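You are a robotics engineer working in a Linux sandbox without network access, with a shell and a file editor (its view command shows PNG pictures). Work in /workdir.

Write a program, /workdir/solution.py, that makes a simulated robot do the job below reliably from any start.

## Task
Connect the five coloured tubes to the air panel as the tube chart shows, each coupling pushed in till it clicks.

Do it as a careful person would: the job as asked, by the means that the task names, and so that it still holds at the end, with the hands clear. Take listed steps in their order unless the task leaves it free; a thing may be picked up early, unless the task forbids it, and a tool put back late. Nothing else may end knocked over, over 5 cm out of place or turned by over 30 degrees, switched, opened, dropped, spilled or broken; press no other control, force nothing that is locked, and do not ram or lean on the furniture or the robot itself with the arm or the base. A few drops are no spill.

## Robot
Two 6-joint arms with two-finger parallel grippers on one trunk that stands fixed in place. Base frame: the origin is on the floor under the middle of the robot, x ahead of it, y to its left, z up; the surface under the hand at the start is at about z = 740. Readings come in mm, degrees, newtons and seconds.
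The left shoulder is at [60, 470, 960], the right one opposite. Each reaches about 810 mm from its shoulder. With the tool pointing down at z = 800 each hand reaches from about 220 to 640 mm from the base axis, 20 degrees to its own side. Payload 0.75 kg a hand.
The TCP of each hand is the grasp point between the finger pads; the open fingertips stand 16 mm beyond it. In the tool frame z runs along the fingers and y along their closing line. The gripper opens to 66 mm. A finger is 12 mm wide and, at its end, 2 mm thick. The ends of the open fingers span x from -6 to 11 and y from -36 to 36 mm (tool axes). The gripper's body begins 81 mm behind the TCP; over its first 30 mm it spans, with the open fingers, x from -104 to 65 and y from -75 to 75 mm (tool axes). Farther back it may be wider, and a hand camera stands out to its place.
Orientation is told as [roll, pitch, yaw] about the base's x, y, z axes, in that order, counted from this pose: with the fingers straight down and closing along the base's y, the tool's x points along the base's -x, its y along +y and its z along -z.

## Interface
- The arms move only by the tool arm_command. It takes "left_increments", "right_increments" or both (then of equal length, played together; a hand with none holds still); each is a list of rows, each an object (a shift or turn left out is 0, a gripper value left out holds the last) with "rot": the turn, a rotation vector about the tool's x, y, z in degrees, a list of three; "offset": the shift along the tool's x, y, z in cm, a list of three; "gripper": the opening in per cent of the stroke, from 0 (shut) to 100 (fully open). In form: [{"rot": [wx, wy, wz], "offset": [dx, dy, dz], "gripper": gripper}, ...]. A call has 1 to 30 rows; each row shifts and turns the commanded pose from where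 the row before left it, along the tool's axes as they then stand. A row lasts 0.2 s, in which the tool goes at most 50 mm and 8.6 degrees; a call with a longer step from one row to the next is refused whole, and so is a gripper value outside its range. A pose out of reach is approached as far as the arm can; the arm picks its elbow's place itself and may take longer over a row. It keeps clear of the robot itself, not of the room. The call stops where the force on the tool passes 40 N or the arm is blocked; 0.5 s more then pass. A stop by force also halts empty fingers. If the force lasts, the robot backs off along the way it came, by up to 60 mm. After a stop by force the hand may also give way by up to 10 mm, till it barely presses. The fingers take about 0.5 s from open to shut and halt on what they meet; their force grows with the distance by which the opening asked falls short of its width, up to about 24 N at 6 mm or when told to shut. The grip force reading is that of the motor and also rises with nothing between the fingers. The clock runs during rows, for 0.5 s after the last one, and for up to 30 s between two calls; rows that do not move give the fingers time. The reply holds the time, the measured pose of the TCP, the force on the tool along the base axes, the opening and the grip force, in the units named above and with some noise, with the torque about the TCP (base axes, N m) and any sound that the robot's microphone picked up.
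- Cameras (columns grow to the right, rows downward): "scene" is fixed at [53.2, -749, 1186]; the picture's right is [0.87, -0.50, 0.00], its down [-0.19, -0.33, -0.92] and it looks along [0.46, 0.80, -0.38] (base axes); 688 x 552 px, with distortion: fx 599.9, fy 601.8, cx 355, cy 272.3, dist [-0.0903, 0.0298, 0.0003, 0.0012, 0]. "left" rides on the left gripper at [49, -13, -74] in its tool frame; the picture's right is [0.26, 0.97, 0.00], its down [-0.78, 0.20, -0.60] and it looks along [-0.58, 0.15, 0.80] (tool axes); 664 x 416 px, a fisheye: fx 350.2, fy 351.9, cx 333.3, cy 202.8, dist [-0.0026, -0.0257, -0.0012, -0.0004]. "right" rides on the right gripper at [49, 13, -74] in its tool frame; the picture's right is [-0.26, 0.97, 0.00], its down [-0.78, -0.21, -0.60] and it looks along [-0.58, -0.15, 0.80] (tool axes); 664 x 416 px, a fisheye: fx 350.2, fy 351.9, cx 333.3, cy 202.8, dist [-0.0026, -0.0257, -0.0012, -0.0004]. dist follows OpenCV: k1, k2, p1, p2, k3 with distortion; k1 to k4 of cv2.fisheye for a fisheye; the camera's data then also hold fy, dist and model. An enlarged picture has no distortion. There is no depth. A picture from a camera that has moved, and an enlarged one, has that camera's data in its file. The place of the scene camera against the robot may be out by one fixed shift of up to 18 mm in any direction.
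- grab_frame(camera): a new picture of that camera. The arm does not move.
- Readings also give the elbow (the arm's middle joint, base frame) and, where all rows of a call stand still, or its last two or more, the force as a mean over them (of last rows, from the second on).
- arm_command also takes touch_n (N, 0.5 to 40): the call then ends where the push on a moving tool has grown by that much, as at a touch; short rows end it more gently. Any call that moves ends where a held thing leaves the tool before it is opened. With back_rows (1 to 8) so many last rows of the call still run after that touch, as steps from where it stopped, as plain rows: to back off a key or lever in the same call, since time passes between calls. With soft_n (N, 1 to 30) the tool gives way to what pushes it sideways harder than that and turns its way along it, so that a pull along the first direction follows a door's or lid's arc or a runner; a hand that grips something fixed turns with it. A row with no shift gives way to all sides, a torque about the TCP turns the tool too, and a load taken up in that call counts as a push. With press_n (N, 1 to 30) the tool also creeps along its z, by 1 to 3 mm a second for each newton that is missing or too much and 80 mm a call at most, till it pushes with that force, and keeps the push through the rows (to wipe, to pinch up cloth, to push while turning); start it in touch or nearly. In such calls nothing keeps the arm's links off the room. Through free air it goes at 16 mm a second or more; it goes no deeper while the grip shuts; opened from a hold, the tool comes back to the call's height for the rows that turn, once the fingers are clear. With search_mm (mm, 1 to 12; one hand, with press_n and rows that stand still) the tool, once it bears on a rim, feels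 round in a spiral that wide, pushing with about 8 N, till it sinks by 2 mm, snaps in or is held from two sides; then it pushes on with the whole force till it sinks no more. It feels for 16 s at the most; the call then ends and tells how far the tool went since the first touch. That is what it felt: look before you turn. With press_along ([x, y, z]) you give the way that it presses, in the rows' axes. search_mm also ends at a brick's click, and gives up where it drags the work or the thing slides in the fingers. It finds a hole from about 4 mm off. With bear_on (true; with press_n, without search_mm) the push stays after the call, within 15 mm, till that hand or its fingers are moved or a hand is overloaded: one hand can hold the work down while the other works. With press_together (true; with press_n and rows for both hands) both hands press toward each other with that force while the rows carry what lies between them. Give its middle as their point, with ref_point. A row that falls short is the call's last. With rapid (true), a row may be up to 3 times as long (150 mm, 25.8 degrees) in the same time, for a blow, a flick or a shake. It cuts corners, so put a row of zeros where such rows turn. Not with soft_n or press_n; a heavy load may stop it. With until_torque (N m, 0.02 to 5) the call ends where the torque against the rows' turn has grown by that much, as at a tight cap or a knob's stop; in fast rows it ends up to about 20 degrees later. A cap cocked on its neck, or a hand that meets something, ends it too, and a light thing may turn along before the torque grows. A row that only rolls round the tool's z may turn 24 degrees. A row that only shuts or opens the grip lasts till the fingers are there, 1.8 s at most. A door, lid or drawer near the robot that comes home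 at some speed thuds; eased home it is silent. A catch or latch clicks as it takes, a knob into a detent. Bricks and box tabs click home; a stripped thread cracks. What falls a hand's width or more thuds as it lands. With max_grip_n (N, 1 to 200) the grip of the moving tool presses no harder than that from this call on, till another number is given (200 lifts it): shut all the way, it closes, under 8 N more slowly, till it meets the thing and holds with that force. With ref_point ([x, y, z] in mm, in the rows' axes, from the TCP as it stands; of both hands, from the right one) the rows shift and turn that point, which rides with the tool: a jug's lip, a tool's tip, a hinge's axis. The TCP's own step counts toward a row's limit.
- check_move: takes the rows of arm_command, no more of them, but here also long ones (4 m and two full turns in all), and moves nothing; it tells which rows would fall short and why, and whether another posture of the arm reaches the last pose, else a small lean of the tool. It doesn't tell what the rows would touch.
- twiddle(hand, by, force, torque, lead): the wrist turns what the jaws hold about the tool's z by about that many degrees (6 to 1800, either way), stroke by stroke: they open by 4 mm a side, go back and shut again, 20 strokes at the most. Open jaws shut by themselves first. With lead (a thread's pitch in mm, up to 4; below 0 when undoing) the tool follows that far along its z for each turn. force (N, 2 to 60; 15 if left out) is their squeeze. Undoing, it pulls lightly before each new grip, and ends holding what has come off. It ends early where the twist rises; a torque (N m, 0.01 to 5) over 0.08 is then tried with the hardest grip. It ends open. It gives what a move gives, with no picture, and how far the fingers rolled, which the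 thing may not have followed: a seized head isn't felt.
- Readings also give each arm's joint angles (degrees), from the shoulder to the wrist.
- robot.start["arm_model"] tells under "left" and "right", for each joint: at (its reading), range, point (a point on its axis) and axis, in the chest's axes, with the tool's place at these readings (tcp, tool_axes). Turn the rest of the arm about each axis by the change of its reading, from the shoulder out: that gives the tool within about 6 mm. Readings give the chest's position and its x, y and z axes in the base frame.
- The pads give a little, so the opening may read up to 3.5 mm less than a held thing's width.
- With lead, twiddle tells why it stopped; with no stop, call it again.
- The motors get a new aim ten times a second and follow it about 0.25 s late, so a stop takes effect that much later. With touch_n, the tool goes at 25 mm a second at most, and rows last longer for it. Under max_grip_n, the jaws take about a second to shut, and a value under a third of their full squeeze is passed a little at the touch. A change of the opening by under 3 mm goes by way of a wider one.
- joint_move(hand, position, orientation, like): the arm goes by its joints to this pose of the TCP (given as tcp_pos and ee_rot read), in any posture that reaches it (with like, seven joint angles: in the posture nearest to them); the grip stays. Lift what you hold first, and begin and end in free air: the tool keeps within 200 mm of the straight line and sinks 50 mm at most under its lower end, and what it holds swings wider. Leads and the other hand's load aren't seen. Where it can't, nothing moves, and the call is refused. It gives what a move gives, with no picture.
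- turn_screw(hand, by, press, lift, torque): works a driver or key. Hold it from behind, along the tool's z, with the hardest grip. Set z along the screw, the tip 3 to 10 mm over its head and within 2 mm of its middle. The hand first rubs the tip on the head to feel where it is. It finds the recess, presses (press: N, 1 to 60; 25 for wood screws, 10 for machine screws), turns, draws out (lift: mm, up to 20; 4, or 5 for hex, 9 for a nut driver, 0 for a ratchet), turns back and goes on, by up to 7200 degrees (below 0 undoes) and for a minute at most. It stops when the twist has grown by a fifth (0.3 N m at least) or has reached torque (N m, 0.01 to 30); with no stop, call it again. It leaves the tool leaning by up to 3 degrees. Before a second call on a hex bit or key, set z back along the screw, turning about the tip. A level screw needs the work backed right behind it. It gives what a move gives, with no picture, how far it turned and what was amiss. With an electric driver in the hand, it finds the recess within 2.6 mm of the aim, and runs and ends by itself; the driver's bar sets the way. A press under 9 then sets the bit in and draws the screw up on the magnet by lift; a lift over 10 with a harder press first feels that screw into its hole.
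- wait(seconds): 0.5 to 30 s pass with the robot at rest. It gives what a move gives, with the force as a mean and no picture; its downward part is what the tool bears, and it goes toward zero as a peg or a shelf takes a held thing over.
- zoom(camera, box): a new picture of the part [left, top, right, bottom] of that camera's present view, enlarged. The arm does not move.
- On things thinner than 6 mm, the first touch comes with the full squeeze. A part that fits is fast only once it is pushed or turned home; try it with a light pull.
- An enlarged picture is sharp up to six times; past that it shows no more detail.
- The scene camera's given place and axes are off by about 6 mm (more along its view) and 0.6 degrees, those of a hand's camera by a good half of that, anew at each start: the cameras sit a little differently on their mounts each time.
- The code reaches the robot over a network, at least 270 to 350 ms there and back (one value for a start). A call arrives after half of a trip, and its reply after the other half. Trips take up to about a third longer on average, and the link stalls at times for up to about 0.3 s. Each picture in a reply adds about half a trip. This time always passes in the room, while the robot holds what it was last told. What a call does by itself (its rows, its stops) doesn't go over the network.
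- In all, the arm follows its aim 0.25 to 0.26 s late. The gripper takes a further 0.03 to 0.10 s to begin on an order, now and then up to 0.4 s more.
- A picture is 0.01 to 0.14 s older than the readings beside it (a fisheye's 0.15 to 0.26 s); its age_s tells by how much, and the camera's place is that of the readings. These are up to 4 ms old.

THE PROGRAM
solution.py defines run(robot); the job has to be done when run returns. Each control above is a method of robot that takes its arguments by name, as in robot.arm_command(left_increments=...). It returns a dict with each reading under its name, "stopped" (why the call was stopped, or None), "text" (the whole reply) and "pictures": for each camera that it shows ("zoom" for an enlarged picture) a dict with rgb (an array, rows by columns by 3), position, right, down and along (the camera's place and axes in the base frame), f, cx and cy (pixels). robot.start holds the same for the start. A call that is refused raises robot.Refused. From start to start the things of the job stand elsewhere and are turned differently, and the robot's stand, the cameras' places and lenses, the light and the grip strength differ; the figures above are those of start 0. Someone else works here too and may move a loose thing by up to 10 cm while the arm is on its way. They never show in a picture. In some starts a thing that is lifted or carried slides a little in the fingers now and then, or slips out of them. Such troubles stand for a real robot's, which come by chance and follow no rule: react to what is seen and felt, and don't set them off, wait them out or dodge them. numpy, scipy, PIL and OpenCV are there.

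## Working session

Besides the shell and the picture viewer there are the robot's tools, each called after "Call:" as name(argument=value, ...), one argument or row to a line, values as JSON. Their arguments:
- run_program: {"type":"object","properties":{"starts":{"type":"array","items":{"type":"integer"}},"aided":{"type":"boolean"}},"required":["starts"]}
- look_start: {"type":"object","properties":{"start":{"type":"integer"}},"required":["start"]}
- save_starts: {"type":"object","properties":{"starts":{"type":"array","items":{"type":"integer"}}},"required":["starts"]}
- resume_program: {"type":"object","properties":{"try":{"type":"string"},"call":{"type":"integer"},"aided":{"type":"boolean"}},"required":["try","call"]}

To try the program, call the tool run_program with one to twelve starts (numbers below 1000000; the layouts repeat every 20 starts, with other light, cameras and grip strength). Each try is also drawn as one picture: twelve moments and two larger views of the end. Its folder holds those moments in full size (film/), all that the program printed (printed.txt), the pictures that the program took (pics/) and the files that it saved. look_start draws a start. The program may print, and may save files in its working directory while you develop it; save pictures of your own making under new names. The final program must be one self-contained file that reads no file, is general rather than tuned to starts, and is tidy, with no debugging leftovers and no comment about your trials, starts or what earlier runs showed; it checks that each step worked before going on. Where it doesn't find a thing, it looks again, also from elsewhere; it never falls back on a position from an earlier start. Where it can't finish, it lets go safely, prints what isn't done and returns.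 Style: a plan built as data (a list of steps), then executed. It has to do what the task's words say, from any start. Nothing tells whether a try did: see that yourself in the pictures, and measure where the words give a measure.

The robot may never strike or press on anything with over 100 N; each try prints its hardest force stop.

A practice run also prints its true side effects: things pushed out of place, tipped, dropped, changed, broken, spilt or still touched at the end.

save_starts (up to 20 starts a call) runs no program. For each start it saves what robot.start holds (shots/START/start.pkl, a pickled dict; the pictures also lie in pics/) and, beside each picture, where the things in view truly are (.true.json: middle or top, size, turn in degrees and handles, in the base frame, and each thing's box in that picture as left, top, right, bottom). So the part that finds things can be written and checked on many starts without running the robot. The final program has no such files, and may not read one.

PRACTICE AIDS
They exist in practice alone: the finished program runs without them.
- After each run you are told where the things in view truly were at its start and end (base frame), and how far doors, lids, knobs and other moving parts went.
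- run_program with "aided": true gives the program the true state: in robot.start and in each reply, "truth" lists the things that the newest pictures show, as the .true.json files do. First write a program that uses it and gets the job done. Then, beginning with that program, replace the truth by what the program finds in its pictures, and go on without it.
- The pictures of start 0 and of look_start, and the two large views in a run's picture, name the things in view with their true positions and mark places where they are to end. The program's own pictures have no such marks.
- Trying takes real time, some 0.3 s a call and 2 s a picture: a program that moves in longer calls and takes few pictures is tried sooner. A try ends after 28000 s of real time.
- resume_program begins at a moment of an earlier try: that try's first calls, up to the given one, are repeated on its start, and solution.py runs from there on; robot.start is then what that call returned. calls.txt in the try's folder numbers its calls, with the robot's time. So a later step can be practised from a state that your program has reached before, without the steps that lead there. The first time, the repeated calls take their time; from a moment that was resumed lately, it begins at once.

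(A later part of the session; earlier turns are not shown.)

```bash
cd /workdir && cat src/00_head.py src/10_picture.py src/20_panel.py
```

```text
"""Connect the five coloured tubes to the air panel as its tube chart shows.

The panel is found in the pictures and then serves as a calibration target for both arms and
their cameras. Each coupling is found on the table, gripped by its body, measured in the
fingers, lined up with its port and pushed in till it clicks. Lengths are in mm.
"""
import heapq
import math
from collections import Counter, namedtuple
from functools import cache, cached_property
from itertools import count, permutations, product

import cv2
import numpy as np
from scipy.spatial.transform import Rotation

# The panel's modules with their ports, from left to right, and the tube chart.
MODULES = [("DRYER", "IN", "OUT"), ("AIR", "OUT"), ("FILTER", "IN", "OUT"),
           ("MIXER", "IN", "OUT"), ("METER", "IN", "OUT"), ("COUNTER", "IN")]
CHART = {"blue": ("AIR OUT", "DRYER IN"),
         "yellow": ("DRYER OUT", "FILTER IN"),
         "green": ("FILTER OUT", "METER IN"),
         "red": ("METER OUT", "MIXER IN"),
         "black": ("MIXER OUT", "COUNTER IN")}
PORTS = [f"{name} {way}" for name, *ways in MODULES for way in ways]

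# The panel's own frame: origin on the table under the middle of its front, x into it, y left.
TABLE_Z = 740.0
PORT_PITCH, PORT_HEIGHT, RING_OUTER, RING_INNER = 55.0, 40.0, 10.4, 5.45
PANEL_HEIGHT, PANEL_DEPTH, PANEL_HALF = 68.2, 100.0, 296.0
BORDERS = PORT_PITCH * (len(PORTS) / 2 - np.cumsum([0] + [len(m) - 1 for m in MODULES]))
FRAME_GAP, FRAME_HEIGHTS, FRAME_ON_TOP, NAME_STRIP = 2.3, (19.4, 63.6), 4.0, (25.0, 47.2)

# A coupling along its axis, from its middle toward its nose: (from, radius, to, radius, coloured).
TIP, SHOULDER, BODY_RADIUS = 24.5, 11.5, 7.9
PROFILE = [(-60.0, 3.0, -24.5, 3.0, True), (-24.5, 4.1, -16.5, 4.75, False),
           (-16.5, 5.85, -13.3, BODY_RADIUS, True), (-13.3, BODY_RADIUS, 11.0, BODY_RADIUS, True),
           (11.0, BODY_RADIUS, SHOULDER, 7.4, True), (SHOULDER, 4.0, TIP, 4.0, False)]
SEATED, STANDOFF = 12.5, 55.0
# A tube's length between its couplings, and the width of the U that it springs into when laid down.
TUBE_LENGTH, U_WIDTH = 300.0, 104.0
# Bound for a port, a hanging tube touches down this far to its free end's side and is drawn open to that width.
LEAD, LANDING = 50.0, 135.0
# The hue and chroma of the coloured tubes.
TINTS = {"red": (2.0, 0.58), "yellow": (49.0, 0.62), "green": (132.0, 0.42), "blue": (219.0, 0.6)}

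# A finger in the tool's axes, from its tip back: (z, front x, back x, inner y, outer y beside the opening).
FINGER = np.array([(16, -0.5, 9.5, 0, 1.5), (-32, -21, 22, 4.5, 21), (-46, -27, 28, 5.5, 21), (-60, -27, 28, 6, 21)])
PAD = np.array([4.3, 0.0, 8.0])
STROKE, NARROW = 66.0, 26.0
SIDES = {"left": 1, "right": -1}
# Heights of the hand: to carry a tethered end, to pass over the panel, and with a whole tube
# hanging from it, where its free end stands on the table and where it clears everything.
TETHERED_Z, CLEAR_Z, STANDING_Z, HANGING_Z = 815.0, 880.0, 975.0, 1070.0
X, Y, Z = np.eye(3)
DOWN = np.diag([-1.0, 1.0, -1.0])


class Setback(Exception):
    """A step did not work out; it may be tried anew."""


# ---------------------------------------------------------------- geometry

def unit(v):
    return v / (np.linalg.norm(v, axis=-1, keepdims=True) + 1e-12)


def turn(vector):
    return cv2.Rodrigues(np.asarray(vector, float))[0]


def turn_of(matrix):
    return Rotation.from_matrix(matrix).as_rotvec()


def level(angle):
    return np.array([math.cos(angle), math.sin(angle), 0.0])


def heading(axis):
    return math.atan2(axis[1], axis[0])


class Pose(namedtuple("Pose", "p R")):
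    """A place and three axes (the columns of R)."""

    def __matmul__(self, other):
        return Pose(self.at(other.p), self.R @ other.R)

    def at(self, local):
        return self.p + np.asarray(local, float) @ self.R.T

    def local(self, points):
        return (np.asarray(points, float) - self.p) @ self.R

    def inverse(self):
        return Pose(-self.p @ self.R, self.R.T)

    def shifted(self, by):
        return Pose(self.p + by, self.R)

    def at_height(self, z):
        return Pose(np.r_[self.p[:2], z], self.R)

    def moved(self, twist, pivot):
        R = turn(twist[3:])
        return Pose(pivot + R @ (self.p - pivot) + twist[:3], R @ self.R)

    def angle_to(self, other):
        return float(np.linalg.norm(turn_of(other.R @ self.R.T)))

    def toward(self, other, share):
        return Pose(self.p + share * (other.p - self.p), turn(share * turn_of(other.R @ self.R.T)) @ self.R)


def along(place, axis):
    """The pose whose x runs along the axis and whose y is level."""
    left = unit(np.cross(Z, axis))
    return Pose(np.asarray(place, float), np.array([axis, left, np.cross(axis, left)]).T)


def tool_axes(lean, roll=0.0):
    """The hand over a level x axis: leaning back, then rolled about that axis (degrees)."""
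    return turn(X * math.radians(roll)) @ turn(-Y * math.radians(lean)) @ DOWN


def ports_of(colour):
    return sorted(PORTS.index(name) for name in CHART[colour])


def colour_of(port):
    return next(colour for colour in CHART if port in ports_of(colour))


def port_place(port):
    return np.array([0.0, ((len(PORTS) - 1) / 2 - port) * PORT_PITCH, PORT_HEIGHT])


def cheapest(choices):
    """The (cost, thing) with the least cost; (inf, None) if there is none."""
    return min(choices, key=lambda choice: choice[0], default=(np.inf, None))


def lattice(*ranges):
    """All combinations of the values, one to a row."""
    return np.stack(np.meshgrid(*ranges, indexing="ij"), -1).reshape(-1, len(ranges)).astype(float)


def finger_at(z):
    return [np.interp(-z, -FINGER[:, 0], column) for column in FINGER.T[1:]]


def intrusion(points, opening):
    """How deep points (tool axes) lie within the hand's outline; below 0 they are clear of it."""
    x, y, z = points.T
    front, back, _, outer = finger_at(z)
    front, back = np.where(z < -82, -112, front), np.where(z < -60, 62, back)
    half = np.where(z < -60, 75, opening / 2 + outer)
    return np.min([x - front, back - x, half - np.abs(y), FINGER[0, 0] - z], axis=0)


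def fit(misses, x, sigma, weight=1.0, softs=(8, 4, 2, 2)):
    """Robust least squares with a prior of that spread about zero; gives x, its information, the misses."""
    prior = np.diag(1 / np.asarray(sigma, float) ** 2)
    for soft in softs:
        r = misses(x)
        J = np.array([(misses(x + d) - r) / d.max() for d in np.diag(sigma) / 100]).T
        w = weight / (1 + (r / soft) ** 2)
        information = J.T @ (J * w[:, None]) + prior
        x = x - np.linalg.solve(information, J.T @ (w * r) + prior @ x)
    return x, information, misses(x)


# ---------------------------------------------------------------- pictures

class Picture:
    """A picture with its lens and its camera's pose (axes: right, down, along)."""

    def __init__(self, data):
        axes = np.array([data["right"], data["down"], data["along"]], float).T
        self.pose = Pose(np.array(data["position"], float), Rotation.from_matrix(axes).as_matrix())
        self.f = np.array([data["f"], data.get("fy", data["f"])], float)
        self.c = np.array([data["cx"], data["cy"]], float)
        self.model = data.get("model")
        self.dist = np.array(data.get("dist", np.zeros(5)), float)
        self.rgb = cv2.GaussianBlur(np.asarray(data["rgb"], np.float32), (0, 0), 0.6 if self.model else 1.4)
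        self.size = np.array(self.rgb.shape[1::-1])
        self.hidden = np.zeros(self.rgb.shape[:2], bool)

    def project(self, points, pose=None):
        x, y, z = np.moveaxis((pose or self.pose).local(points), -1, 0)
        k = self.dist
        if self.model == "fisheye":
            r = np.hypot(x, y) + 1e-9
            t = np.minimum(np.arctan2(r, z), 1.45)
            t2 = t * t
            s = t * (1 + t2 * (k[0] + t2 * (k[1] + t2 * (k[2] + t2 * k[3])))) / r
            u, v = x * s, y * s
        else:
            x, y = x / np.maximum(z, 1e-3), y / np.maximum(z, 1e-3)
            r2 = np.minimum(x * x + y * y, 1.5)
            s = 1 + r2 * (k[0] + r2 * (k[1] + r2 * k[4]))
            u = x * s + 2 * k[2] * x * y + k[3] * (r2 + 2 * x * x)
            v = y * s + k[2] * (r2 + 2 * y * y) + 2 * k[3] * x * y
        return np.stack([u, v], -1) * self.f + self.c

    def shows(self, points, margin=0):
        uv = self.project(points)
        ahead = unit(self.pose.local(points))[..., 2] > 0.55
        return ahead & (uv > margin).all(-1) & (uv < self.size - 1 - margin).all(-1)

    def scale(self, points):
        """Pixels per mm at these points."""
        return self.f[0] / np.linalg.norm(points - self.pose.p, axis=-1)

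    def hide_fingers(self, tool, opening):
        """Mark the pixels that the hand's own fingers cover."""
        depths, margin = np.arange(16.5, -75, -4.0), 0.5
        mask = np.zeros(self.hidden.shape, np.uint8)
        for side in (-1, 1):
            slices = [[(x, side * (opening / 2 + y), z) for x in (front - margin, back + margin) for y in (inner - margin, outer + margin)]
                      for z, front, back, inner, outer in zip(depths, *finger_at(depths))]
            corners = np.clip(self.project(tool.at(slices)), -9000, 9000).round().astype(np.int32)
            for near, far in zip(corners[:-1], corners[1:]):
                cv2.fillConvexPoly(mask, cv2.convexHull(np.r_[near, far]), 1)
        self.hidden = mask > 0

    @cached_property
    def grey(self):
        return np.log(self.rgb.mean(2) + 10)

    @cached_property
    def yellowness(self):
        r, g, b = np.moveaxis(self.rgb, 2, 0)
        return (np.minimum(r, g) - b) / (r + g + b + 60)

    def white(self):
        """The colour of the table and the panel in this picture."""
        pixels = self.rgb[::4, ::4][~self.hidden[::4, ::4]]
        top, low = pixels.max(1), pixels.min(1)
        plain = pixels[(top - low < 0.3 * top) & (low > 0.45 * np.percentile(low, 90))]
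        return np.median(plain if len(plain) else pixels, axis=0) + 1

    @cached_property
    def colours(self):
        """How much each pixel looks like each tube, from 0 to 1, and how dark it is; NaN where the view is blocked."""
        hue, saturation, value = np.moveaxis(cv2.cvtColor(self.rgb / self.white(), cv2.COLOR_RGB2HSV), 2, 0)
        chroma = saturation * value / (value + 0.15)
        like = {name: ramp(chroma / full, 0.25, 0.75) * ramp(np.abs((hue - own + 180) % 360 - 180), 34, 20)
                for name, (own, full) in TINTS.items()}
        coarse = (100 * np.where(self.hidden, 1, np.clip(value, 0.7, 1.5))[::8, ::8]).astype(np.uint8)
        light = cv2.resize(cv2.medianBlur(coarse, min(round(self.f[0] / 50), 20) * 2 + 1), value.shape[::-1]) / 100
        like["black"] = ramp(value / light, 0.68, 0.4) * ramp(chroma, 0.38, 0.22)
        like["dark"] = 1.4 * ramp(value / light, 1.1, 0.1) * ramp(chroma, 0.55, 0.25)
        return {name: np.where(self.hidden, np.nan, image).astype(np.float32) for name, image in like.items()}


def ramp(value, zero, one):
    return np.clip((value - zero) / (one - zero), 0, 1)


def disc(radius):
    return cv2.getStructuringElement(cv2.MORPH_ELLIPSE, (2 * radius + 1,) * 2)


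def sample(image, pixels):
    """The image's values at these pixels; NaN outside it."""
    flat = np.asarray(pixels, np.float32).reshape(-1, 2)
    grid = np.pad(flat, ((0, -len(flat) % 1024), (0, 0))).reshape(-1, 1024, 2)
    out = cv2.remap(image, grid, None, cv2.INTER_LINEAR, borderMode=cv2.BORDER_CONSTANT, borderValue=(np.nan,) * 4)
    return out.reshape(-1, *image.shape[2:])[:len(flat)].reshape(pixels.shape[:-1] + image.shape[2:])


def peak(response):
    """Each row's highest peak: its place, counted from the row's middle, and its height."""
    r = np.nan_to_num(response, nan=-9.0)
    rows, k = np.arange(len(r)), 1 + r[:, 1:-1].argmax(1)
    a, b, c = r[rows, k - 1], r[rows, k], r[rows, k + 1]
    real = (b >= a) & (b >= c) & (a > -9) & (c > -9)
    fraction = np.clip(0.5 * (c - a) / np.maximum(2 * b - a - c, 1e-6), -0.5, 0.5)
    return k + fraction - (r.shape[1] - 1) / 2, np.where(real, b, 0)


def cross_sections(picture, image, points, tangents, normals):
    """Profiles of the image across model edges, with the pixels, directions and steps they run on."""
    uv = picture.project(points)
    run = picture.project(points + 0.5 * tangents) - uv
    across = unit(run)[:, ::-1] * [1, -1]
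    scale = 2 * ((picture.project(points + 0.5 * normals) - uv) * across).sum(1)
    across *= np.sign(scale)[:, None]
    step = np.maximum(0.25 * np.abs(scale), 0.5)
    at = uv[:, None] + (across * step[:, None])[:, None] * np.arange(-20, 21)[:, None]
    profiles = sum(sample(image, at + side * run[:, None]) for side in (-1, 0, 1)) / 3
    return profiles, uv, across, step, np.clip(np.linalg.norm(run, axis=1) / 1.25, 0, 1)


def fall(profiles):
    """How much the profiles drop at each place; four places are lost at each end."""
    return (profiles[:, 2:-6] - profiles[:, 6:-2] + 0.5 * (profiles[:, 3:-5] - profiles[:, 5:-3])) / 1.5


def nearest_edges(response, step, limit):
    offsets = np.abs(np.arange(response.shape[1]) - response.shape[1] // 2)
    return peak(np.where(offsets * step[:, None] > (np.maximum(limit, 1.5) + step)[:, None], np.nan, response))


# ---------------------------------------------------------------- the panel

RING, LINE, STRIP = range(3)
MISCOUNTS = np.arange(-4, 5)
Fix = namedtuple("Fix", "pose pivot information marks rings")


def panel_marks():
    """Points on the panel's printed edges: place, normal in the face, the face's normal, kind."""
    marks = []
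    for port in range(len(PORTS)):
        for radius, sign, number in ((RING_OUTER, 1, 28), (RING_INNER, -1, 12)):
            for angle in np.linspace(0, 2 * np.pi, number, endpoint=False):
                out = Y * math.cos(angle) + Z * math.sin(angle)
                marks.append((port_place(port) + radius * out, sign * out, -X, RING))
    for left, right in zip(BORDERS[:-1] - FRAME_GAP, BORDERS[1:] + FRAME_GAP):
        for y in np.arange(left - 4, right + 3, -5.0):
            marks += [([0, y, z], Z, -X, LINE) for z in FRAME_HEIGHTS]
            marks += [([x, y, PANEL_HEIGHT], out, Z, STRIP) for x, out in zip(NAME_STRIP, (-X, X))]
            marks.append(([FRAME_ON_TOP, y, PANEL_HEIGHT], X, Z, LINE))
        for y, out in ((left, Y), (right, -Y)):
            marks += [([0, y, z], out, -X, LINE) for z in np.arange(22, 60, 4.0)]
            marks += [([x, y + 0.4 * out[1], PANEL_HEIGHT], out, Z, STRIP) for x in np.arange(28, 46, 3.0)]
    return [np.array(column) for column in zip(*marks)]


MARKS = panel_marks()


def spot_panel(picture):
    """The best place for the panel in an overview, by its name strips and rings: (score, pose)."""
    cell = 2.5

    def band(image, start, end, axis):
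        width = max(1, round((end - start) / cell))
        mean = cv2.blur(image, (width, 1) if axis else (1, width), borderType=cv2.BORDER_REPLICATE)
        return np.roll(mean, -round((start + end) / 2 / cell), axis)

    def beside(image, y):
        return np.roll(image, -round(y / cell), 1)

    grey, yellow = picture.grey, picture.yellowness
    grid = np.stack(np.meshgrid(np.arange(350, 800, cell), np.arange(-700, 700, cell), [TABLE_Z], indexing="ij"), -1)[:, :, 0]
    half, rim, best = BORDERS[0], round((BORDERS[0] + 60) / cell), (-np.inf, None)
    for yaw in np.radians(np.arange(-18, 18.1, 1.5)):
        floor = grid @ turn(Z * yaw).T
        top = np.nan_to_num(sample(grey, picture.project(floor + Z * PANEL_HEIGHT)))
        strip = band(top, NAME_STRIP[0] + 1, NAME_STRIP[1] - 1, 0)
        dark = ramp(np.minimum(band(top, 0, 24, 0), band(top, 49, 56, 0)) - strip, 0, 0.35)
        gap = ramp(strip - np.maximum(band(strip, 4, 10, 1), band(strip, -10, -4, 1)), 0, 0.3)
        front = band(np.nan_to_num(sample(yellow, picture.project(floor + Z * PORT_HEIGHT))), -10, 10, 0)
        ring = ramp(band(front, -10, 10, 1) - np.maximum(band(front, 15, 35, 1), band(front, -35, -15, 1)), 0, 0.06)
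        gap, ring = cv2.dilate(gap, np.ones((1, 3))), cv2.dilate(ring, np.ones((3, 3)))
        score = 10 * band(dark, -half, half, 1) - band(dark, half + 5, half + 60, 1) - band(dark, -half - 60, -half - 5, 1)
        score += sum(beside(gap, y) for y in BORDERS[1:-1])
        score += sum(beside(ring, port_place(i)[1]) * (1 if 0 <= i < len(PORTS) else -1) for i in range(-1, len(PORTS) + 1))
        score, floor = score[:-25, rim:-rim], floor[:-25, rim:-rim]
        at = np.unravel_index(score.argmax(), score.shape)
        if score[at] > best[0]:
            best = (float(score[at]), Pose(floor[at], turn(Z * yaw)))
    return best


def spot_ring(picture, panel, port, reach):
    """The best match for a ring within reach of that port's place: (how good, its pixel). NaN if the port faces away."""
    sight = unit(panel.at(port_place(port)) - picture.pose.p)
    if sight @ panel.R[:, 0] < 0.5 or sight @ picture.pose.R[:, 2] < 0.55:
        return np.nan, None
    radius = np.hypot(*np.meshgrid(*[np.arange(-15, 16)] * 2))
    template = ((radius > RING_INNER) & (radius < RING_OUTER)).astype(np.float32)
    side, up = np.meshgrid(*[np.arange(-reach - 15, reach + 16)] * 2)
    pixels = picture.project(panel.at(port_place(port) + side[..., None] * Y + up[..., None] * Z))
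    patch = np.nan_to_num(sample(picture.yellowness, pixels))
    match = cv2.matchTemplate(patch, template, cv2.TM_CCOEFF_NORMED)
    match *= cv2.matchTemplate(patch, template, cv2.TM_CCOEFF) > 5
    v, u = np.unravel_index(match.argmax(), match.shape)
    return match[v, u], pixels[v + 15, u + 15]


def miscounts(picture, panel):
    """The evidence for each of MISCOUNTS, the ports by which the camera may be farther left than its pose says.

    All rings look alike, but their row ends with the panel."""
    ports, rings = np.arange(-5, len(PORTS) + 5), []
    for port in ports:
        around = panel.at(port_place(port) + lattice([0], (-11, 0, 11), (-11, 0, 11)))
        in_view = picture.shows(around).all() and np.isfinite(sample(picture.colours["dark"], picture.project(around))).all()
        rings.append(2 * ramp(spot_ring(picture, panel, port, 4)[0], 0.4, 0.7) - 1 if in_view else 0)
    dbg("   rings", np.array(rings))  # DEV
    real = ports - MISCOUNTS[:, None]
    return ((real >= 0) & (real < len(PORTS))) @ np.nan_to_num(rings)


def fix_on_panel(picture, panel, pivot, shift, tilt, reach=0):
    """The camera's pose as the panel's marks give it, or None. shift and tilt: how far it may be off."""
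    start, x = picture.pose, np.zeros(6)
    sigma = np.repeat([shift, math.radians(tilt)], 3)

    def settle(x, points, targets, across, noise, weight=1.0, softs=(8, 4, 2, 2)):
        def misses(x):
            return ((picture.project(points, start.moved(x, pivot)) - targets) * across).sum(1) / noise
        result = fit(misses, x, sigma, weight, softs)
        picture.pose = start.moved(result[0], pivot)
        return result

    try:
        for span in (reach, min(reach, 12)) if reach else ():
            matches = [spot_ring(picture, panel, port, span) for port in range(len(PORTS))]
            rings = [(panel.at(port_place(port)), pixel) for port, (match, pixel) in enumerate(matches) if match > 0.65]
            if rings:
                points, targets = (np.repeat(column, 2, axis=0) for column in zip(*rings))
                across = np.tile(np.eye(2), (len(rings), 1))
                x = settle(x, points, targets, across, 0.7 * picture.scale(points), softs=(1e3, 20, 8, 4, 2))[0]
        points, normals, faces, kinds = panel.at(MARKS[0]), MARKS[1] @ panel.R.T, MARKS[2] @ panel.R.T, MARKS[3]
        keep = picture.shows(points) & ((unit(picture.pose.p - points) * faces).sum(1) > 0.3)
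        if keep.sum() < 15:
            return None
        points, normals, faces, kinds = points[keep], normals[keep], faces[keep], kinds[keep]
        image = np.dstack([picture.grey, picture.yellowness])
        image[picture.hidden] = np.nan
        for span in (3.0, 2.5, 2.0, 1.5, 1.0, 1.0):
            profiles, uv, across, step, weight = cross_sections(picture, image, points, np.cross(normals, faces), normals)
            grey, light = profiles[..., 0], np.exp(profiles[..., 0])
            response = np.choose(kinds[:, None], [
                fall(profiles[..., 1]) / 0.045,
                (np.minimum(grey[:, :-8], grey[:, 8:]) - grey[:, 4:-4]) / 0.12,
                -fall(light) / (0.25 * np.nan_to_num(light).max(1, keepdims=True) + 1)])
            scale = picture.scale(points)
            where, height = nearest_edges(response, step, span * scale * np.where(kinds == LINE, 0.7, 1))
            use = height > 0.5
            if use.sum() < 15:
                return None
            targets = uv + across * (where * step)[:, None]
            noise = span * np.maximum(0.2 * scale, 0.45)
            x, information, r = settle(x, points[use], targets[use], across[use], noise[use], weight[use])
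        good = np.abs(r) < 2
        if good.mean() < 0.75:
            return None
        return Fix(picture.pose, start.moved(x, pivot).at(start.local(pivot)), information, good.sum(), (good & (kinds[use] == RING)).sum())
    finally:
        picture.pose = start
```

```bash
cd /workdir && cat src/30_coupling.py; cat src/40_arm.py
```

```text
# ---------------------------------------------------------------- the couplings

Coupling = namedtuple("Coupling", "place axis score")

# Where a coupling shows its colour and where it doesn't: (spots along and across it, radius there, coloured, weight).
PATTERN = [(lattice((-11, -7, -3, 1, 5, 8), (-5.5, 0, 5.5)), BODY_RADIUS, True, 3.0),
           (lattice((-21.5, -19.5), (-1.5, 0, 1.5)), 4.4, False, 1.5),
           (lattice((-27, -30, -33, -37), (0,)), 3.0, True, 2.0),
           (lattice((19, 22, 27, 33), (-1.5, 1.5)), 4.0, False, 1.5),
           (lattice((-10, -3, 4, 9), (-11, 11)), 0.0, False, 1.5),
           (lattice((-31, -25, 21, 26), (-7.5, 7.5)), 0.0, False, 1.0)]


def likeness(picture, colour, places, axes):
    """How well couplings of that colour at these places, pointing along these axes, match the picture: -1 to 1."""
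    sight = picture.pose.p - places
    near = unit(sight - axes * (sight * axes).sum(1, keepdims=True))
    side = np.cross(axes, near)
    total = 0.0
    for at, radius, coloured, weight in PATTERN:
        rise = np.sqrt(np.maximum(radius ** 2 - at[:, 1:] ** 2, 0))
        points = places[:, None] + axes[:, None] * at[:, :1] + side[:, None] * at[:, 1:] + near[:, None] * rise
        agreement = np.nan_to_num(2 * sample(picture.colours[colour], picture.project(points)) - 1).mean(1)
        total = total + weight * (agreement if coloured else -agreement)
    return total / sum(group[3] for group in PATTERN)


def match(picture, colour, pose):
    return float(likeness(picture, colour, pose.p[None], pose.R[None, :, 0])[0])


def shows_colour(eye, targets):
    """Whether the rays from the eye to the targets (a coupling's frame) first meet a coloured part."""
    depths = np.arange(-50, 50, 0.2)[:, None]
    points = targets[:, None] + unit(targets - eye)[:, None] * depths
    s, r = points[..., 0], np.hypot(points[..., 1], points[..., 2])
    hit = np.zeros(s.shape, int)
    for s0, r0, s1, r1, coloured in PROFILE:
        hit[(s >= s0) & (s < s1) & (r < r0 + (r1 - r0) * (s - s0) / (s1 - s0))] = 1 + coloured
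    return hit[np.arange(len(hit)), (hit > 0).argmax(1)] == 2


def outline(eye):
    """The edges of a coupling's colour as seen from the eye: points, tangents, normals out of the colour."""
    facing, points, tangents = math.atan2(eye[2], eye[1]), [], []
    for s, radius in ((-24.5, 3.0), (-24.5, 4.1), (-16.5, 4.75), (-16.5, 5.85), (-13.3, BODY_RADIUS), (11.2, 7.8)):
        for angle in facing + np.linspace(0, 2 * np.pi, round(5 * radius), endpoint=False):
            out = Y * math.cos(angle) + Z * math.sin(angle)
            points.append(X * s + radius * out)
            tangents.append(np.cross(X, out))
    for s0, r0, s1, r1, _ in [(-31.0, 3.0, -24.5, 3.0, True)] + PROFILE[1:4]:
        slope = (r1 - r0) / (s1 - s0)
        cosine = (r0 + slope * (eye[0] - s0)) / math.hypot(eye[1], eye[2])
        for angle in facing + math.acos(cosine) * np.array([-1, 1]) if abs(cosine) < 1 else ():
            out = Y * math.cos(angle) + Z * math.sin(angle)
            for s in np.arange(s0 + 1, s1 - 0.5, 1.3):
                points.append(X * s + (r0 + slope * (s - s0)) * out)
                tangents.append(unit(X + slope * out))
    points, tangents = np.array(points), np.array(tangents)
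    normals = unit(np.cross(tangents, points - eye))
    inside, outside = (shows_colour(eye, points + side * 0.2 * normals) for side in (-1, 1))
    edge = inside != outside
    return points[edge], tangents[edge], (normals * np.where(inside, 1, -1)[:, None])[edge]


def refine_coupling(pictures, colour, guess, expected, sigma):
    """Fit a coupling's outline to the pictures, from a guess and with a prior about the expected pose.

    sigma: the prior's spread along the expected pose's x, y, z and about its y and z.
    Gives the pose (x toward the nose) and the share of the outline in view that was found."""
    def posed(x):
        return expected @ Pose(x[:3], turn([0, x[3], x[4]]))

    def misses(x):
        return np.concatenate([((picture.project(posed(x).at(points)) - targets) * across).sum(1) / noise
                               for picture, points, targets, across, noise in edges])

    axis = guess.R[:, 0] @ expected.R
    swing = unit(np.cross(X, axis)) * math.acos(min(1, axis[0]))
    x = np.r_[expected.local(guess.p), swing[1:]]
    for stage, span in enumerate((3.0, 2.5, 2.0, 1.5, 1.0, 0.7, 0.7)):
        pose, edges, weights, in_view = posed(x), [], [], 0
        if stage % 3 == 0:
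            outlines = [outline(pose.local(picture.pose.p)) for picture in pictures]
        for picture, (points, tangents, normals) in zip(pictures, outlines):
            profiles, uv, across, step, weight = cross_sections(
                picture, picture.colours["dark" if colour == "black" else colour], pose.at(points), tangents @ pose.R.T, normals @ pose.R.T)
            scale, response = picture.scale(pose.at(points)), fall(profiles)
            where, height = nearest_edges(response, step, span * scale)
            clear = np.isfinite(response[:, response.shape[1] // 2])
            use = clear & (height > 0.15)
            targets, noise = uv + across * (where * step)[:, None], span * np.maximum(0.25 * scale, 0.6)
            edges.append((picture, points[use], targets[use], across[use], noise[use]))
            weights.append((weight * ramp(height, 0, 0.4))[use])
            in_view += clear.sum()
        if sum(map(len, weights)) < 12:
            return guess, 0.0
        x, _, r = fit(misses, x, sigma, np.concatenate(weights), (4, 2, 1.5))
    return posed(x), float((np.abs(r) < 2).sum() / max(in_view, 40))


def spot_couplings(picture, colour, panel):
    """The couplings of that colour that lie on the table in this picture, the likeliest first."""
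    x, y = np.meshgrid(np.arange(-330, 120, 2.0), np.arange(-620, 620, 2.0), indexing="ij")
    grid = panel.at(np.stack([x, y, np.full(x.shape, BODY_RADIUS)], -1))
    seen = ((x < 0) | (np.abs(y) > PANEL_HALF)) & in_plain_view(picture, grid)
    top = np.nan_to_num(sample(picture.colours[colour], picture.project(grid))) * seen
    mass = cv2.filter2D(top, -1, disc(3) / disc(3).sum())
    blob = mass - 0.9 * cv2.blur(top, (21, 21))
    peaks = np.argwhere((blob == cv2.dilate(blob, np.ones((7, 7)))) & (mass > 0.55) & (blob > 0.25))
    steps = lattice(np.arange(-17.5, 15.1, 2.5), (-3, 0, 3), np.radians(np.arange(0, 360, 10)))
    axes = np.c_[np.cos(steps[:, 2]), np.sin(steps[:, 2]), np.zeros(len(steps))]
    shifts = axes * steps[:, :1] + np.cross(Z, axes) * steps[:, 1:2]
    found = []
    for i, j in sorted(peaks, key=lambda at: -blob[tuple(at)])[:10]:
        scores = likeness(picture, colour, grid[i, j] + shifts, axes)
        best = scores.argmax()
        if scores[best] > 0.45:
            guess = along(grid[i, j] + shifts[best], axes[best])
            pose, share = refine_coupling([picture], colour, guess, guess, (5, 5, 2.0, 0.08, 0.2))
            score = match(picture, colour, pose)
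            if score < scores[best] - 0.1:
                pose, score = guess, scores[best]
            found.append(Coupling(pose.p, pose.R[:, 0], 0.7 * score + 0.3 * share))
    return distinct(found)


def in_plain_view(picture, points):
    steep = unit(picture.pose.p - points)[..., 2] > 0.35
    return picture.shows(points) & steep & (picture.scale(points) > 0.55)


def distinct(couplings):
    kept = []
    for coupling in sorted(couplings, key=lambda c: -c.score):
        if all(np.linalg.norm(coupling.place - other.place) > (42 if coupling.axis @ other.axis < -0.8 else 13) for other in kept):
            kept.append(coupling)
    return kept


def triangulate(first, second, colour, coupling):
    """The pose of a coupling that the first picture shows, with its height and slope from the second."""
    sight = unit(first.pose.p - coupling.place)
    steps = lattice(np.arange(-16, 70, 2.0), np.radians(np.arange(-40, 41, 5)))
    places = coupling.place + steps[:, :1] * sight
    axes = Rotation.from_rotvec(steps[:, 1:] * unit(np.cross(coupling.axis, sight))).apply(coupling.axis)
    scores = sum(likeness(picture, colour, places, axes) for picture in (first, second))
    scores -= 0.002 * np.abs(places[:, 2] - TABLE_Z - BODY_RADIUS) + 0.15 * np.abs(axes[:, 2])
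    guess = along(places[scores.argmax()], axes[scores.argmax()])
    return refine_coupling([first, second], colour, guess, guess, (5, 5, 5, 0.15, 0.2))


def in_fingers(place, axis):
    """The pose (tool axes) of a coupling that the flat fingers have closed on."""
    axis = unit(axis * [1, 0, 1])
    return Pose(place * [1, 0, 1], np.array([axis, Y, np.cross(axis, Y)]).T)


def find_held(picture, colour, held):
    """Where the coupling sits in the fingers (tool axes), and the share of its outline that was found."""
    expected = picture.tool @ held
    steps = lattice(np.arange(-16, 16.1, 2), np.arange(-8, 6.1, 2), np.radians(np.arange(-40, 41, 5)))
    places = expected.at(steps[:, :1] * X + steps[:, 1:2] * Z)
    axes = (np.cos(steps[:, 2:]) * X + np.sin(steps[:, 2:]) * Z) @ expected.R.T
    best = (likeness(picture, colour, places, axes) - np.abs(steps) @ [0.002, 0.01, 0.05]).argmax()
    moved = picture.tool @ in_fingers(picture.tool.local(places[best]), axes[best] @ picture.tool.R)
    fits = [refine_coupling([picture], colour, guess, guess, (4, 1.0, 2, 0.15, 0.02)) for guess in (expected, moved)]
    pose, share = fits[0] if fits[0][1] > fits[1][1] - 0.05 else fits[1]
    return picture.tool.inverse() @ pose, share


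def clutter(picture, colour, own):
    """An image of the tubes and couplings, less the own one: a list of (point, radius) along it.

    The rest of the own tube counts for little, as it does no harm to brush it aside."""
    mask = np.ones(picture.hidden.shape, np.float32)
    for point, radius in own:
        cv2.circle(mask, tuple(picture.project(point).round().astype(int).tolist()), round(radius * picture.scale(point)), 0, -1)
    images = {name: picture.colours[name] * (mask if name == colour else 1) for name in CHART}
    black = np.nan_to_num(images["black"]) ** 2
    for operation, radius in ((cv2.MORPH_CLOSE, 1.2), (cv2.MORPH_OPEN, 1.7)):
        images["black"] = black = cv2.morphologyEx(black, operation, disc(round(radius * picture.scale(own[0][0]))))
    clear = np.where(picture.hidden, np.nan, 0).astype(np.float32)
    return clear + np.max([(image > 0.5) * np.float32(0.1 if name == colour else 1) for name, image in images.items()], axis=0)


def crowding(views, tool, opening):
    """How much of other things (mm^3) lies where the fingers are to go, by all of the (picture, clutter) views."""
    points = lattice(np.arange(-22, 23, 2), np.arange(-31, 32, 2), np.arange(-35, 14, 2))
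    points = points[intrusion(points, opening) > -1]
    filled = np.ones(len(points))
    for picture, image in views:
        filled = np.fmin(filled, sample(image, picture.project(tool.at(points))))
    beside = np.abs(points[:, 1])
    return float(8 * filled @ np.select([beside < BODY_RADIUS, beside < opening / 2 + 2], [1.0, 0.5], 0.1))


def bare_stretch(picture, panel, side):
    """How far out to that side the table shows nothing bulkier than a tube; None if it is not in view."""
    x, y = np.meshgrid(np.arange(-230, -20, 4.0), np.arange(330, 720, 4.0), indexing="ij")
    points = panel.at(np.stack([x, side * y, 0 * x], -1))
    pixels = sample(np.where(picture.hidden[..., None], np.nan, picture.rgb / picture.white()).astype(np.float32), picture.project(points))
    seen = picture.shows(points) & np.isfinite(pixels[..., 0])
    odd = seen & ((pixels.max(2) < 0.5) | (np.ptp(pixels, axis=2) > 0.22))
    bulky = cv2.morphologyEx(odd.astype(np.uint8), cv2.MORPH_OPEN, disc(3), borderType=cv2.BORDER_CONSTANT, borderValue=0)
    return float(y[0, bulky.any(0)].min(initial=y.max())) if seen[:, 25:].mean() > 0.3 else None


def trace_tube(picture, colour, coupling):
    """Points 5 mm apart on a tube that lies on the table, from the coupling at that pose on."""
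    start = coupling.at(-TIP * X) * [1, 1, 0] + Z * (TABLE_Z + 4)
    paths, angles, scores = start[None, None], np.array([heading(-coupling.R[:, 0])]), np.zeros(1)
    bends = np.radians([-18, -9, -4, 0, 4, 9, 18])
    for _ in range(33):
        angles = (angles[:, None] + bends).ravel()
        ways = np.c_[np.cos(angles), np.sin(angles), np.zeros(len(angles))]
        paths = np.repeat(paths, len(bends), axis=0)
        paths = np.concatenate([paths, paths[:, -1:] + 5 * ways[:, None]], axis=1)
        across = paths[:, -1:] + np.cross(Z, ways)[:, None] * np.array([-2, 0, 2])[:, None]
        on_tube = np.nan_to_num(sample(picture.colours[colour], picture.project(across))).mean(1)
        scores = (scores[:, None] - 2 * bends ** 2).ravel() + on_tube
        keep = np.argsort(-scores)[:150]
        paths, angles, scores = paths[keep], angles[keep], scores[keep]
    return paths[0]


def crossings(picture, panel):
    """The (upper, lower) pairs of tubes that cross on the table: the upper cuts the lower one's colour in two."""
    def pieces(colour, least):
        mask = (steep & (sample(picture.colours[colour], pixels) > 0.5)).astype(np.uint8)
        _, labels, stats, _ = cv2.connectedComponentsWithStats(cv2.morphologyEx(mask, cv2.MORPH_OPEN, disc(1)))
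        return [(labels == k).astype(np.uint8) for k in np.flatnonzero(stats[:, cv2.CC_STAT_AREA] > least)[1:]]

    grid = panel.at(lattice(np.arange(-300, 0), np.arange(-620, 620), [5])).reshape(300, -1, 3)
    pixels, steep = picture.project(grid), unit(picture.pose.p - grid)[..., 2] > 0.8
    tubes = {colour: sum(pieces(colour, 160)) for colour in CHART}
    cuts = {colour: sum(cv2.dilate(piece, disc(9)) for piece in pieces(colour, 60)) > 1 for colour in CHART}
    return {(upper, lower) for upper, lower in permutations(CHART, 2) if np.sum(tubes[upper] * cuts[lower]) > 40}

# ---------------------------------------------------------------- the arms

class Chain:
    """An arm's kinematics, from the model that the robot gives."""

    def __init__(self, start, hand):
        model = start["arm_model"][hand]
        chest = Pose(np.array(start["chest position"], float), np.array(start["chest axes"], float).T)
        self.joints = [i for i, axis in enumerate(model["axis"]) if np.linalg.norm(axis) > 0.5]
        self.zero = np.radians(model["at"])[self.joints]
        self.limits = np.radians(model["range"])[self.joints].T
        self.points = chest.at(model["point"])[self.joints]
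        self.axes = unit(np.array(model["axis"], float)[self.joints] @ chest.R.T)
        self.tool = chest @ Pose(np.array(model["tcp"], float), Rotation.from_matrix(np.array(model["tool_axes"]).T).as_matrix())
        self.shoulder, elbow, wrist = self.points[[1, 2, 4]]
        self.upper, self.fore, self.hand = np.linalg.norm([elbow - self.shoulder, wrist - elbow, self.tool.p - wrist], axis=1)

    def forward(self, q):
        """The tool's pose and Jacobian."""
        R, t, points, axes = np.eye(3), np.zeros(3), [], []
        for point, axis, angle in zip(self.points, self.axes, q - self.zero):
            points.append(R @ point + t)
            axes.append(R @ axis)
            R = R @ turn(axis * angle)
            t = points[-1] - R @ point
        tool = Pose(t, R) @ self.tool
        return tool, np.vstack([np.cross(axes, tool.p - np.array(points)).T, np.transpose(axes)])

    def inverse(self, pose, q):
        """The joint angles, near q, that come closest to the pose."""
        lever = np.repeat([1.0, 200.0], 3)
        for _ in range(40):
            tool, J = self.forward(q)
            miss = np.r_[pose.p - tool.p, turn_of(pose.R @ tool.R.T)] * lever
            if np.abs(miss).max() < 0.02:
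                break
            J = J * lever[:, None]
            step = np.linalg.solve(J.T @ J + 25 * np.eye(6), J.T @ miss)
            q = np.clip(q + step * min(1, 0.3 / np.abs(step).max()), *self.limits)
        return q

    def within_reach(self, pose):
        """The pose, drawn toward the shoulder on its level if it lies too far out."""
        out = pose.p - self.hand * pose.R[:, 2] - self.shoulder
        longest = math.sqrt(max(0, (self.upper + self.fore - 10) ** 2 - out[2] ** 2))
        return pose.shifted(out * [1, 1, 0] * min(0, longest / math.hypot(*out[:2]) - 1))

    def strain(self, pose):
        """0 for an easy pose, growing as the elbow or the wrist gets straight; infinite out of reach."""
        wrist = pose.p - self.hand * pose.R[:, 2]
        span = np.linalg.norm(wrist - self.shoulder)
        spare = self.upper + self.fore - span
        if spare < 12 or span < 230:
            return np.inf
        out = (wrist - self.shoulder) / span
        angle = math.acos((self.upper ** 2 + span ** 2 - self.fore ** 2) / (2 * self.upper * span))
        elbow = self.shoulder + self.upper * (out * math.cos(angle) + unit(Z - out * out[2]) * math.sin(angle))
        forearm = unit(wrist - elbow)
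        bend = math.degrees(math.acos(min(1, forearm @ pose.R[:, 2])))
        if bend > 118 or np.cross(forearm, pose.R[:, 2]) @ np.cross(Z, out) < 0.17:
            return np.inf
        return float(2 * ramp(spare, 45, 12) ** 2 + 2 * ramp(bend, 30, 10) ** 2)


class Arm:
    """Moves one hand to true poses: it allows for the joints' offsets and for their friction."""

    # Spread of the unknowns: joint offsets, sag of shoulder and elbow, shift and turn of the camera.
    SPREAD = np.r_[np.radians([1, 1, 1, 3, 3, 3, 0.3, 0.3]), 3, 3, 3, np.radians([0.4, 0.4, 0.4])]
    STIFFNESS = np.array([65, 260, 280, 70, 145, 20]) * 1e3

    def __init__(self, robot, hand):
        self.robot, self.hand, self.side = robot, hand, SIDES[hand]
        self.chain = Chain(robot.start, hand)
        self.mount = self.chain.tool.inverse() @ Picture(robot.start["pictures"][hand]).pose
        self.errors = np.zeros(len(self.SPREAD))
        self.band = np.radians([0.25, 0.8, 0.5, 0.5, 0.4, 0.35])
        self.play = np.zeros(6)
        self.parked = False
        self.take(robot.start)
        self.aim = self.chain.forward(self.q)[0]

    def take(self, reply):
        angles = Rotation.from_euler("xyz", reply[self.hand + "_ee_rot"], degrees=True)
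        pose = Pose(np.array(reply[self.hand + "_tcp_pos"], float), angles.as_matrix() @ DOWN)
        self.q = self.chain.inverse(pose, np.radians(reply[self.hand + "_joint angles"])[self.chain.joints])
        self.width = reply[self.hand + "_grip_width"]
        self.force = np.array(reply[self.hand + "_contact_force"], float)
        self.squeeze = reply[self.hand + "_grasp_force"]  # DEV

    def offsets(self, q, errors):
        levers = self.chain.forward(q)[1][2, 1:3] / 300
        return errors[:6] + np.r_[0, errors[6:8] * levers, 0, 0, 0]

    def tool_at(self, q, errors):
        return self.chain.forward(q + self.offsets(q, errors))[0]

    def lens(self, errors):
        """The camera's pose in the tool's frame."""
        return self.mount.moved(errors[8:], self.mount.p)

    @property
    def pose(self):
        return self.tool_at(self.q, self.errors)

    def command(self, aims, opening=None):
        """One call that leads the commanded pose through these aims. Gives the reply."""
        rows, last = [], self.aim
        for aim in aims:
            parts = math.ceil(max(np.linalg.norm(aim.p - last.p) / 49, last.angle_to(aim) / 0.148, 0.1))
            for part in range(parts):
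                goal = last.toward(aim, 1 / (parts - part))
                change, last = last.inverse() @ goal, goal
                rows.append({"offset": (change.p / 10).tolist(), "rot": np.degrees(turn_of(change.R)).tolist()})
        if opening is not None:
            rows[0]["gripper"] = 100 * opening / STROKE
        try:
            reply = self.robot.arm_command(**{self.hand + "_increments": rows[:30]})
        except self.robot.Refused as refusal:
            raise Setback(f"the {self.hand} arm would not move: {refusal}") from refusal
        self.take(reply)
        self.aim, self.parked = last, False
        if reply["stopped"]:
            self.play, self.aim = np.zeros(6), self.chain.forward(self.q)[0]
        return reply

    def go(self, *targets, step=30.0, opening=None):
        """Move through the targets on straight lines."""
        for target in map(self.chain.within_reach, targets):
            start = self.pose
            parts = math.ceil(max(np.linalg.norm(target.p - start.p) / step, start.angle_to(target) / 0.085, 0.1))
            poses = [start.toward(target, (k + 1) / parts) for k in range(parts)]
            for first in range(0, parts, 26):
                self.follow(poses[first:first + 26], opening)

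    def follow(self, poses, opening):
        """One call through these poses. A joint is led by its friction band, the way that it moves."""
        first, q, stuck, play, aims = self.q, self.q, self.q, self.play, []
        for pose in poses:
            offsets = self.offsets(q, self.errors)
            q = self.chain.inverse(pose, q + offsets) - offsets
            moves = np.abs(q - stuck) > np.radians(0.06)
            play, stuck = np.where(moves, np.sign(q - stuck), play), np.where(moves, q, stuck)
            aims.append(self.chain.forward(q + play * self.band)[0])
        self.aim = self.chain.forward(first + self.play * self.band)[0]
        if stopped := self.command(aims, opening)["stopped"]:
            raise Setback(f"the {self.hand} arm {stopped}")
        turned = (self.play * play < -0.9) & (np.abs(q - first) > np.radians(2)) & (np.abs(q - self.q) < np.radians(1))
        self.band = np.clip(self.band + 0.2 * turned * play * (q - self.q), np.radians(0.1), np.radians(1.3))
        self.play, self.aim = play, self.chain.forward(self.q + play * self.band)[0]

    def nudge(self, twist):
        """Shift and turn the commanded pose, whether or not the hand can follow. Gives what was heard."""
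        aim = self.aim.moved(twist, self.aim.p)
        return str(self.command([self.aim.toward(aim, 0.5), aim]).get("heard") or "")

    def relax(self):
        """Take the push of the nudges off."""
        here = self.chain.forward(self.q)[0]
        self.command([self.aim.toward(here, share) for share in (0.25, 0.5, 0.75, 1)])
        self.play = np.zeros(6)

    def give(self, direction):
        """The nudge that makes the soft joints push with one newton in that direction."""
        J = self.chain.forward(self.q)[1]
        return J @ (J[:3].T @ direction / self.STIFFNESS)

    def grip(self, opening):
        self.command([self.aim], opening)

    def over(self, target, height, opening=None):
        """Move to the target, crossing at that height or above."""
        stages = [pose.at_height(height) for pose in (self.pose, target) if pose.p[2] < height - 5]
        self.go(*stages, target, opening=opening)

    def back_off(self, distance, opening=None):
        """Draw the hand back along its fingers."""
        self.go(self.pose.shifted(-distance * self.pose.R[:, 2]), step=12, opening=opening)

    def park(self):
        if not self.parked:
            self.over(Pose(np.array([330.0, self.side * 440, 1020]), DOWN), CLEAR_Z, STROKE)
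            self.parked = True

    def look(self, at=None, span=0.0):
        """A picture from this hand with its camera's true pose; enlarged to span mm round a point, if given."""
        if at is None:
            data = self.robot.grab_frame(camera=self.hand)["pictures"][self.hand]
        else:
            whole = Picture(self.robot.start["pictures"][self.hand])
            whole.pose = self.pose @ self.lens(self.errors)
            half = min(span / 2 * whole.scale(at), whole.size[1] / 2 - 1)
            middle = np.clip(whole.project(at), half, whole.size - 1 - half)
            box = [round(v) for v in (*(middle - half), *(middle + half))]
            data = self.robot.zoom(camera=self.hand, box=box)["pictures"]["zoom"]
        picture = Picture(data)
        picture.q = self.chain.inverse(picture.pose @ self.mount.inverse(), self.q)
        picture.tool = self.tool_at(picture.q, self.errors)
        picture.pose = picture.tool @ self.lens(self.errors)
        picture.hide_fingers(picture.tool, self.width)
        return picture


class Calibration:
    """The panel's pose and the arms' errors, fitted together to all camera fixes on the panel."""

    SPREAD = np.array([15, 15, 1.5, math.radians(2)])
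    SCATTER = np.diag(np.repeat([0.3, math.radians(0.1)], 3) ** 2)

    def __init__(self, arms, panel):
        self.arms, self.first, self.panel, self.fixes = arms, panel, panel, []
        self.x = np.zeros(len(self.SPREAD) + len(arms) * len(Arm.SPREAD))

    def split(self, x):
        panel = self.first.moved(np.r_[x[:3], 0, 0, x[3]], self.first.p)
        return panel, dict(zip(self.arms, np.split(x[4:], len(self.arms))))

    def add(self, arm, q, fix):
        """Fit anew with this fix; one that disagrees with the others is left out. Gives whether it was kept."""
        whiten = np.linalg.cholesky(np.linalg.inv(np.linalg.inv(fix.information) + self.SCATTER)).T
        self.fixes.append((arm, q, self.panel.inverse() @ fix.pose, fix.pose.local(fix.pivot), whiten))
        spread = np.r_[self.SPREAD, np.tile(Arm.SPREAD, len(self.arms))]
        x, _, misses = fit(self.misses, self.x, spread, softs=(30, 6, 3))
        dbg("   cal", np.sqrt((misses.reshape(-1, 6) ** 2).mean(1)))  # DEV
        if np.sqrt(np.mean(misses[-6:] ** 2)) > 4:
            self.fixes.pop()
            return False
        self.x, (self.panel, errors) = x, self.split(x)
        for each in self.arms:
            each.errors = errors[each]
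        return True

    def misses(self, x):
        panel, errors = self.split(x)
        rows = []
        for arm, q, seen, pivot, whiten in self.fixes:
            model, seen = arm.tool_at(q, errors[arm]) @ arm.lens(errors[arm]), panel @ seen
            rows.append(whiten @ np.r_[model.at(pivot) - seen.at(pivot), turn_of(model.R @ seen.R.T)])
        return np.concatenate(rows)


class Plugging:
    """A hand that holds a coupling in line with its port. held: its pose in the fingers; seat: its pose once home."""

    def __init__(self, arm, held, seat):
        self.arm, self.held, self.seat, self.inward = arm, held, seat, seat.R[:, 0]
        self.clicked = False

    def tool_at(self, depth):
        return self.seat.shifted((depth - SEATED) * self.inward) @ self.held.inverse()

    @property
    def depth(self):
        """How far the nose is in the port, if the coupling has not slid in the fingers."""
        return SEATED + ((self.arm.pose @ self.held).p - self.seat.p) @ self.inward

    @property
    def resistance(self):
        return -self.arm.force @ self.inward

    def approach(self):
        """Bring the nose up to the port. Gives what the joints' friction reads as on the way."""
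        self.arm.go(self.tool_at(-13), self.tool_at(-6), step=4)
        friction = self.resistance
        self.arm.go(self.tool_at(-2), step=4)
        return friction

    def push(self, friction):
        """Push along the port's axis, in steps that keep the soft arm on it. True if the coupling then holds."""
        arm = self.arm
        give, load = arm.give(self.inward), 0.0
        for _ in range(30):
            goal = self.tool_at(self.depth)
            amiss = np.r_[goal.p - arm.pose.p, 0.5 * turn_of(goal.R @ arm.pose.R.T)]
            resists = self.depth > 2 or load > 2
            heard = arm.nudge(0.8 * amiss + np.r_[1.2 * self.inward, 0, 0, 0] + 1.2 * resists * give)
            self.clicked, load = "snap" in heard or "click" in heard, self.resistance - friction
            PUSH.append(f"{self.depth:.1f}/{load:.0f}({(arm.pose.p - self.tool_at(self.depth).p)[1]:.1f},{(arm.pose.p - self.tool_at(self.depth).p)[2]:.1f})")  # DEV
            if self.clicked or load > 22 or self.depth > SEATED + 5 or (load > 7.5 and self.depth < 3.5):
                break
        dbg("  push", self.clicked, " ".join(PUSH)); PUSH.clear()  # DEV
        deep = self.depth > SEATED - 4
        arm.relax()
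        if deep and self.withstands([7] if self.clicked else [3.5] * 4):
            return True
        arm.go(self.tool_at(-8), step=3)
        return False

    def withstands(self, pulls):
        """Whether the coupling stays in while the pull grows by these steps (N)."""
        start, give = self.depth, self.arm.give(self.inward)
        for pull in pulls:
            self.arm.nudge(-pull * give)
            if self.depth < start - 2.5:
                break
        holds = self.depth >= start - 2.5
        dbg("  pull", self.depth - start, self.resistance)  # DEV
        self.arm.relax()
        return holds
```

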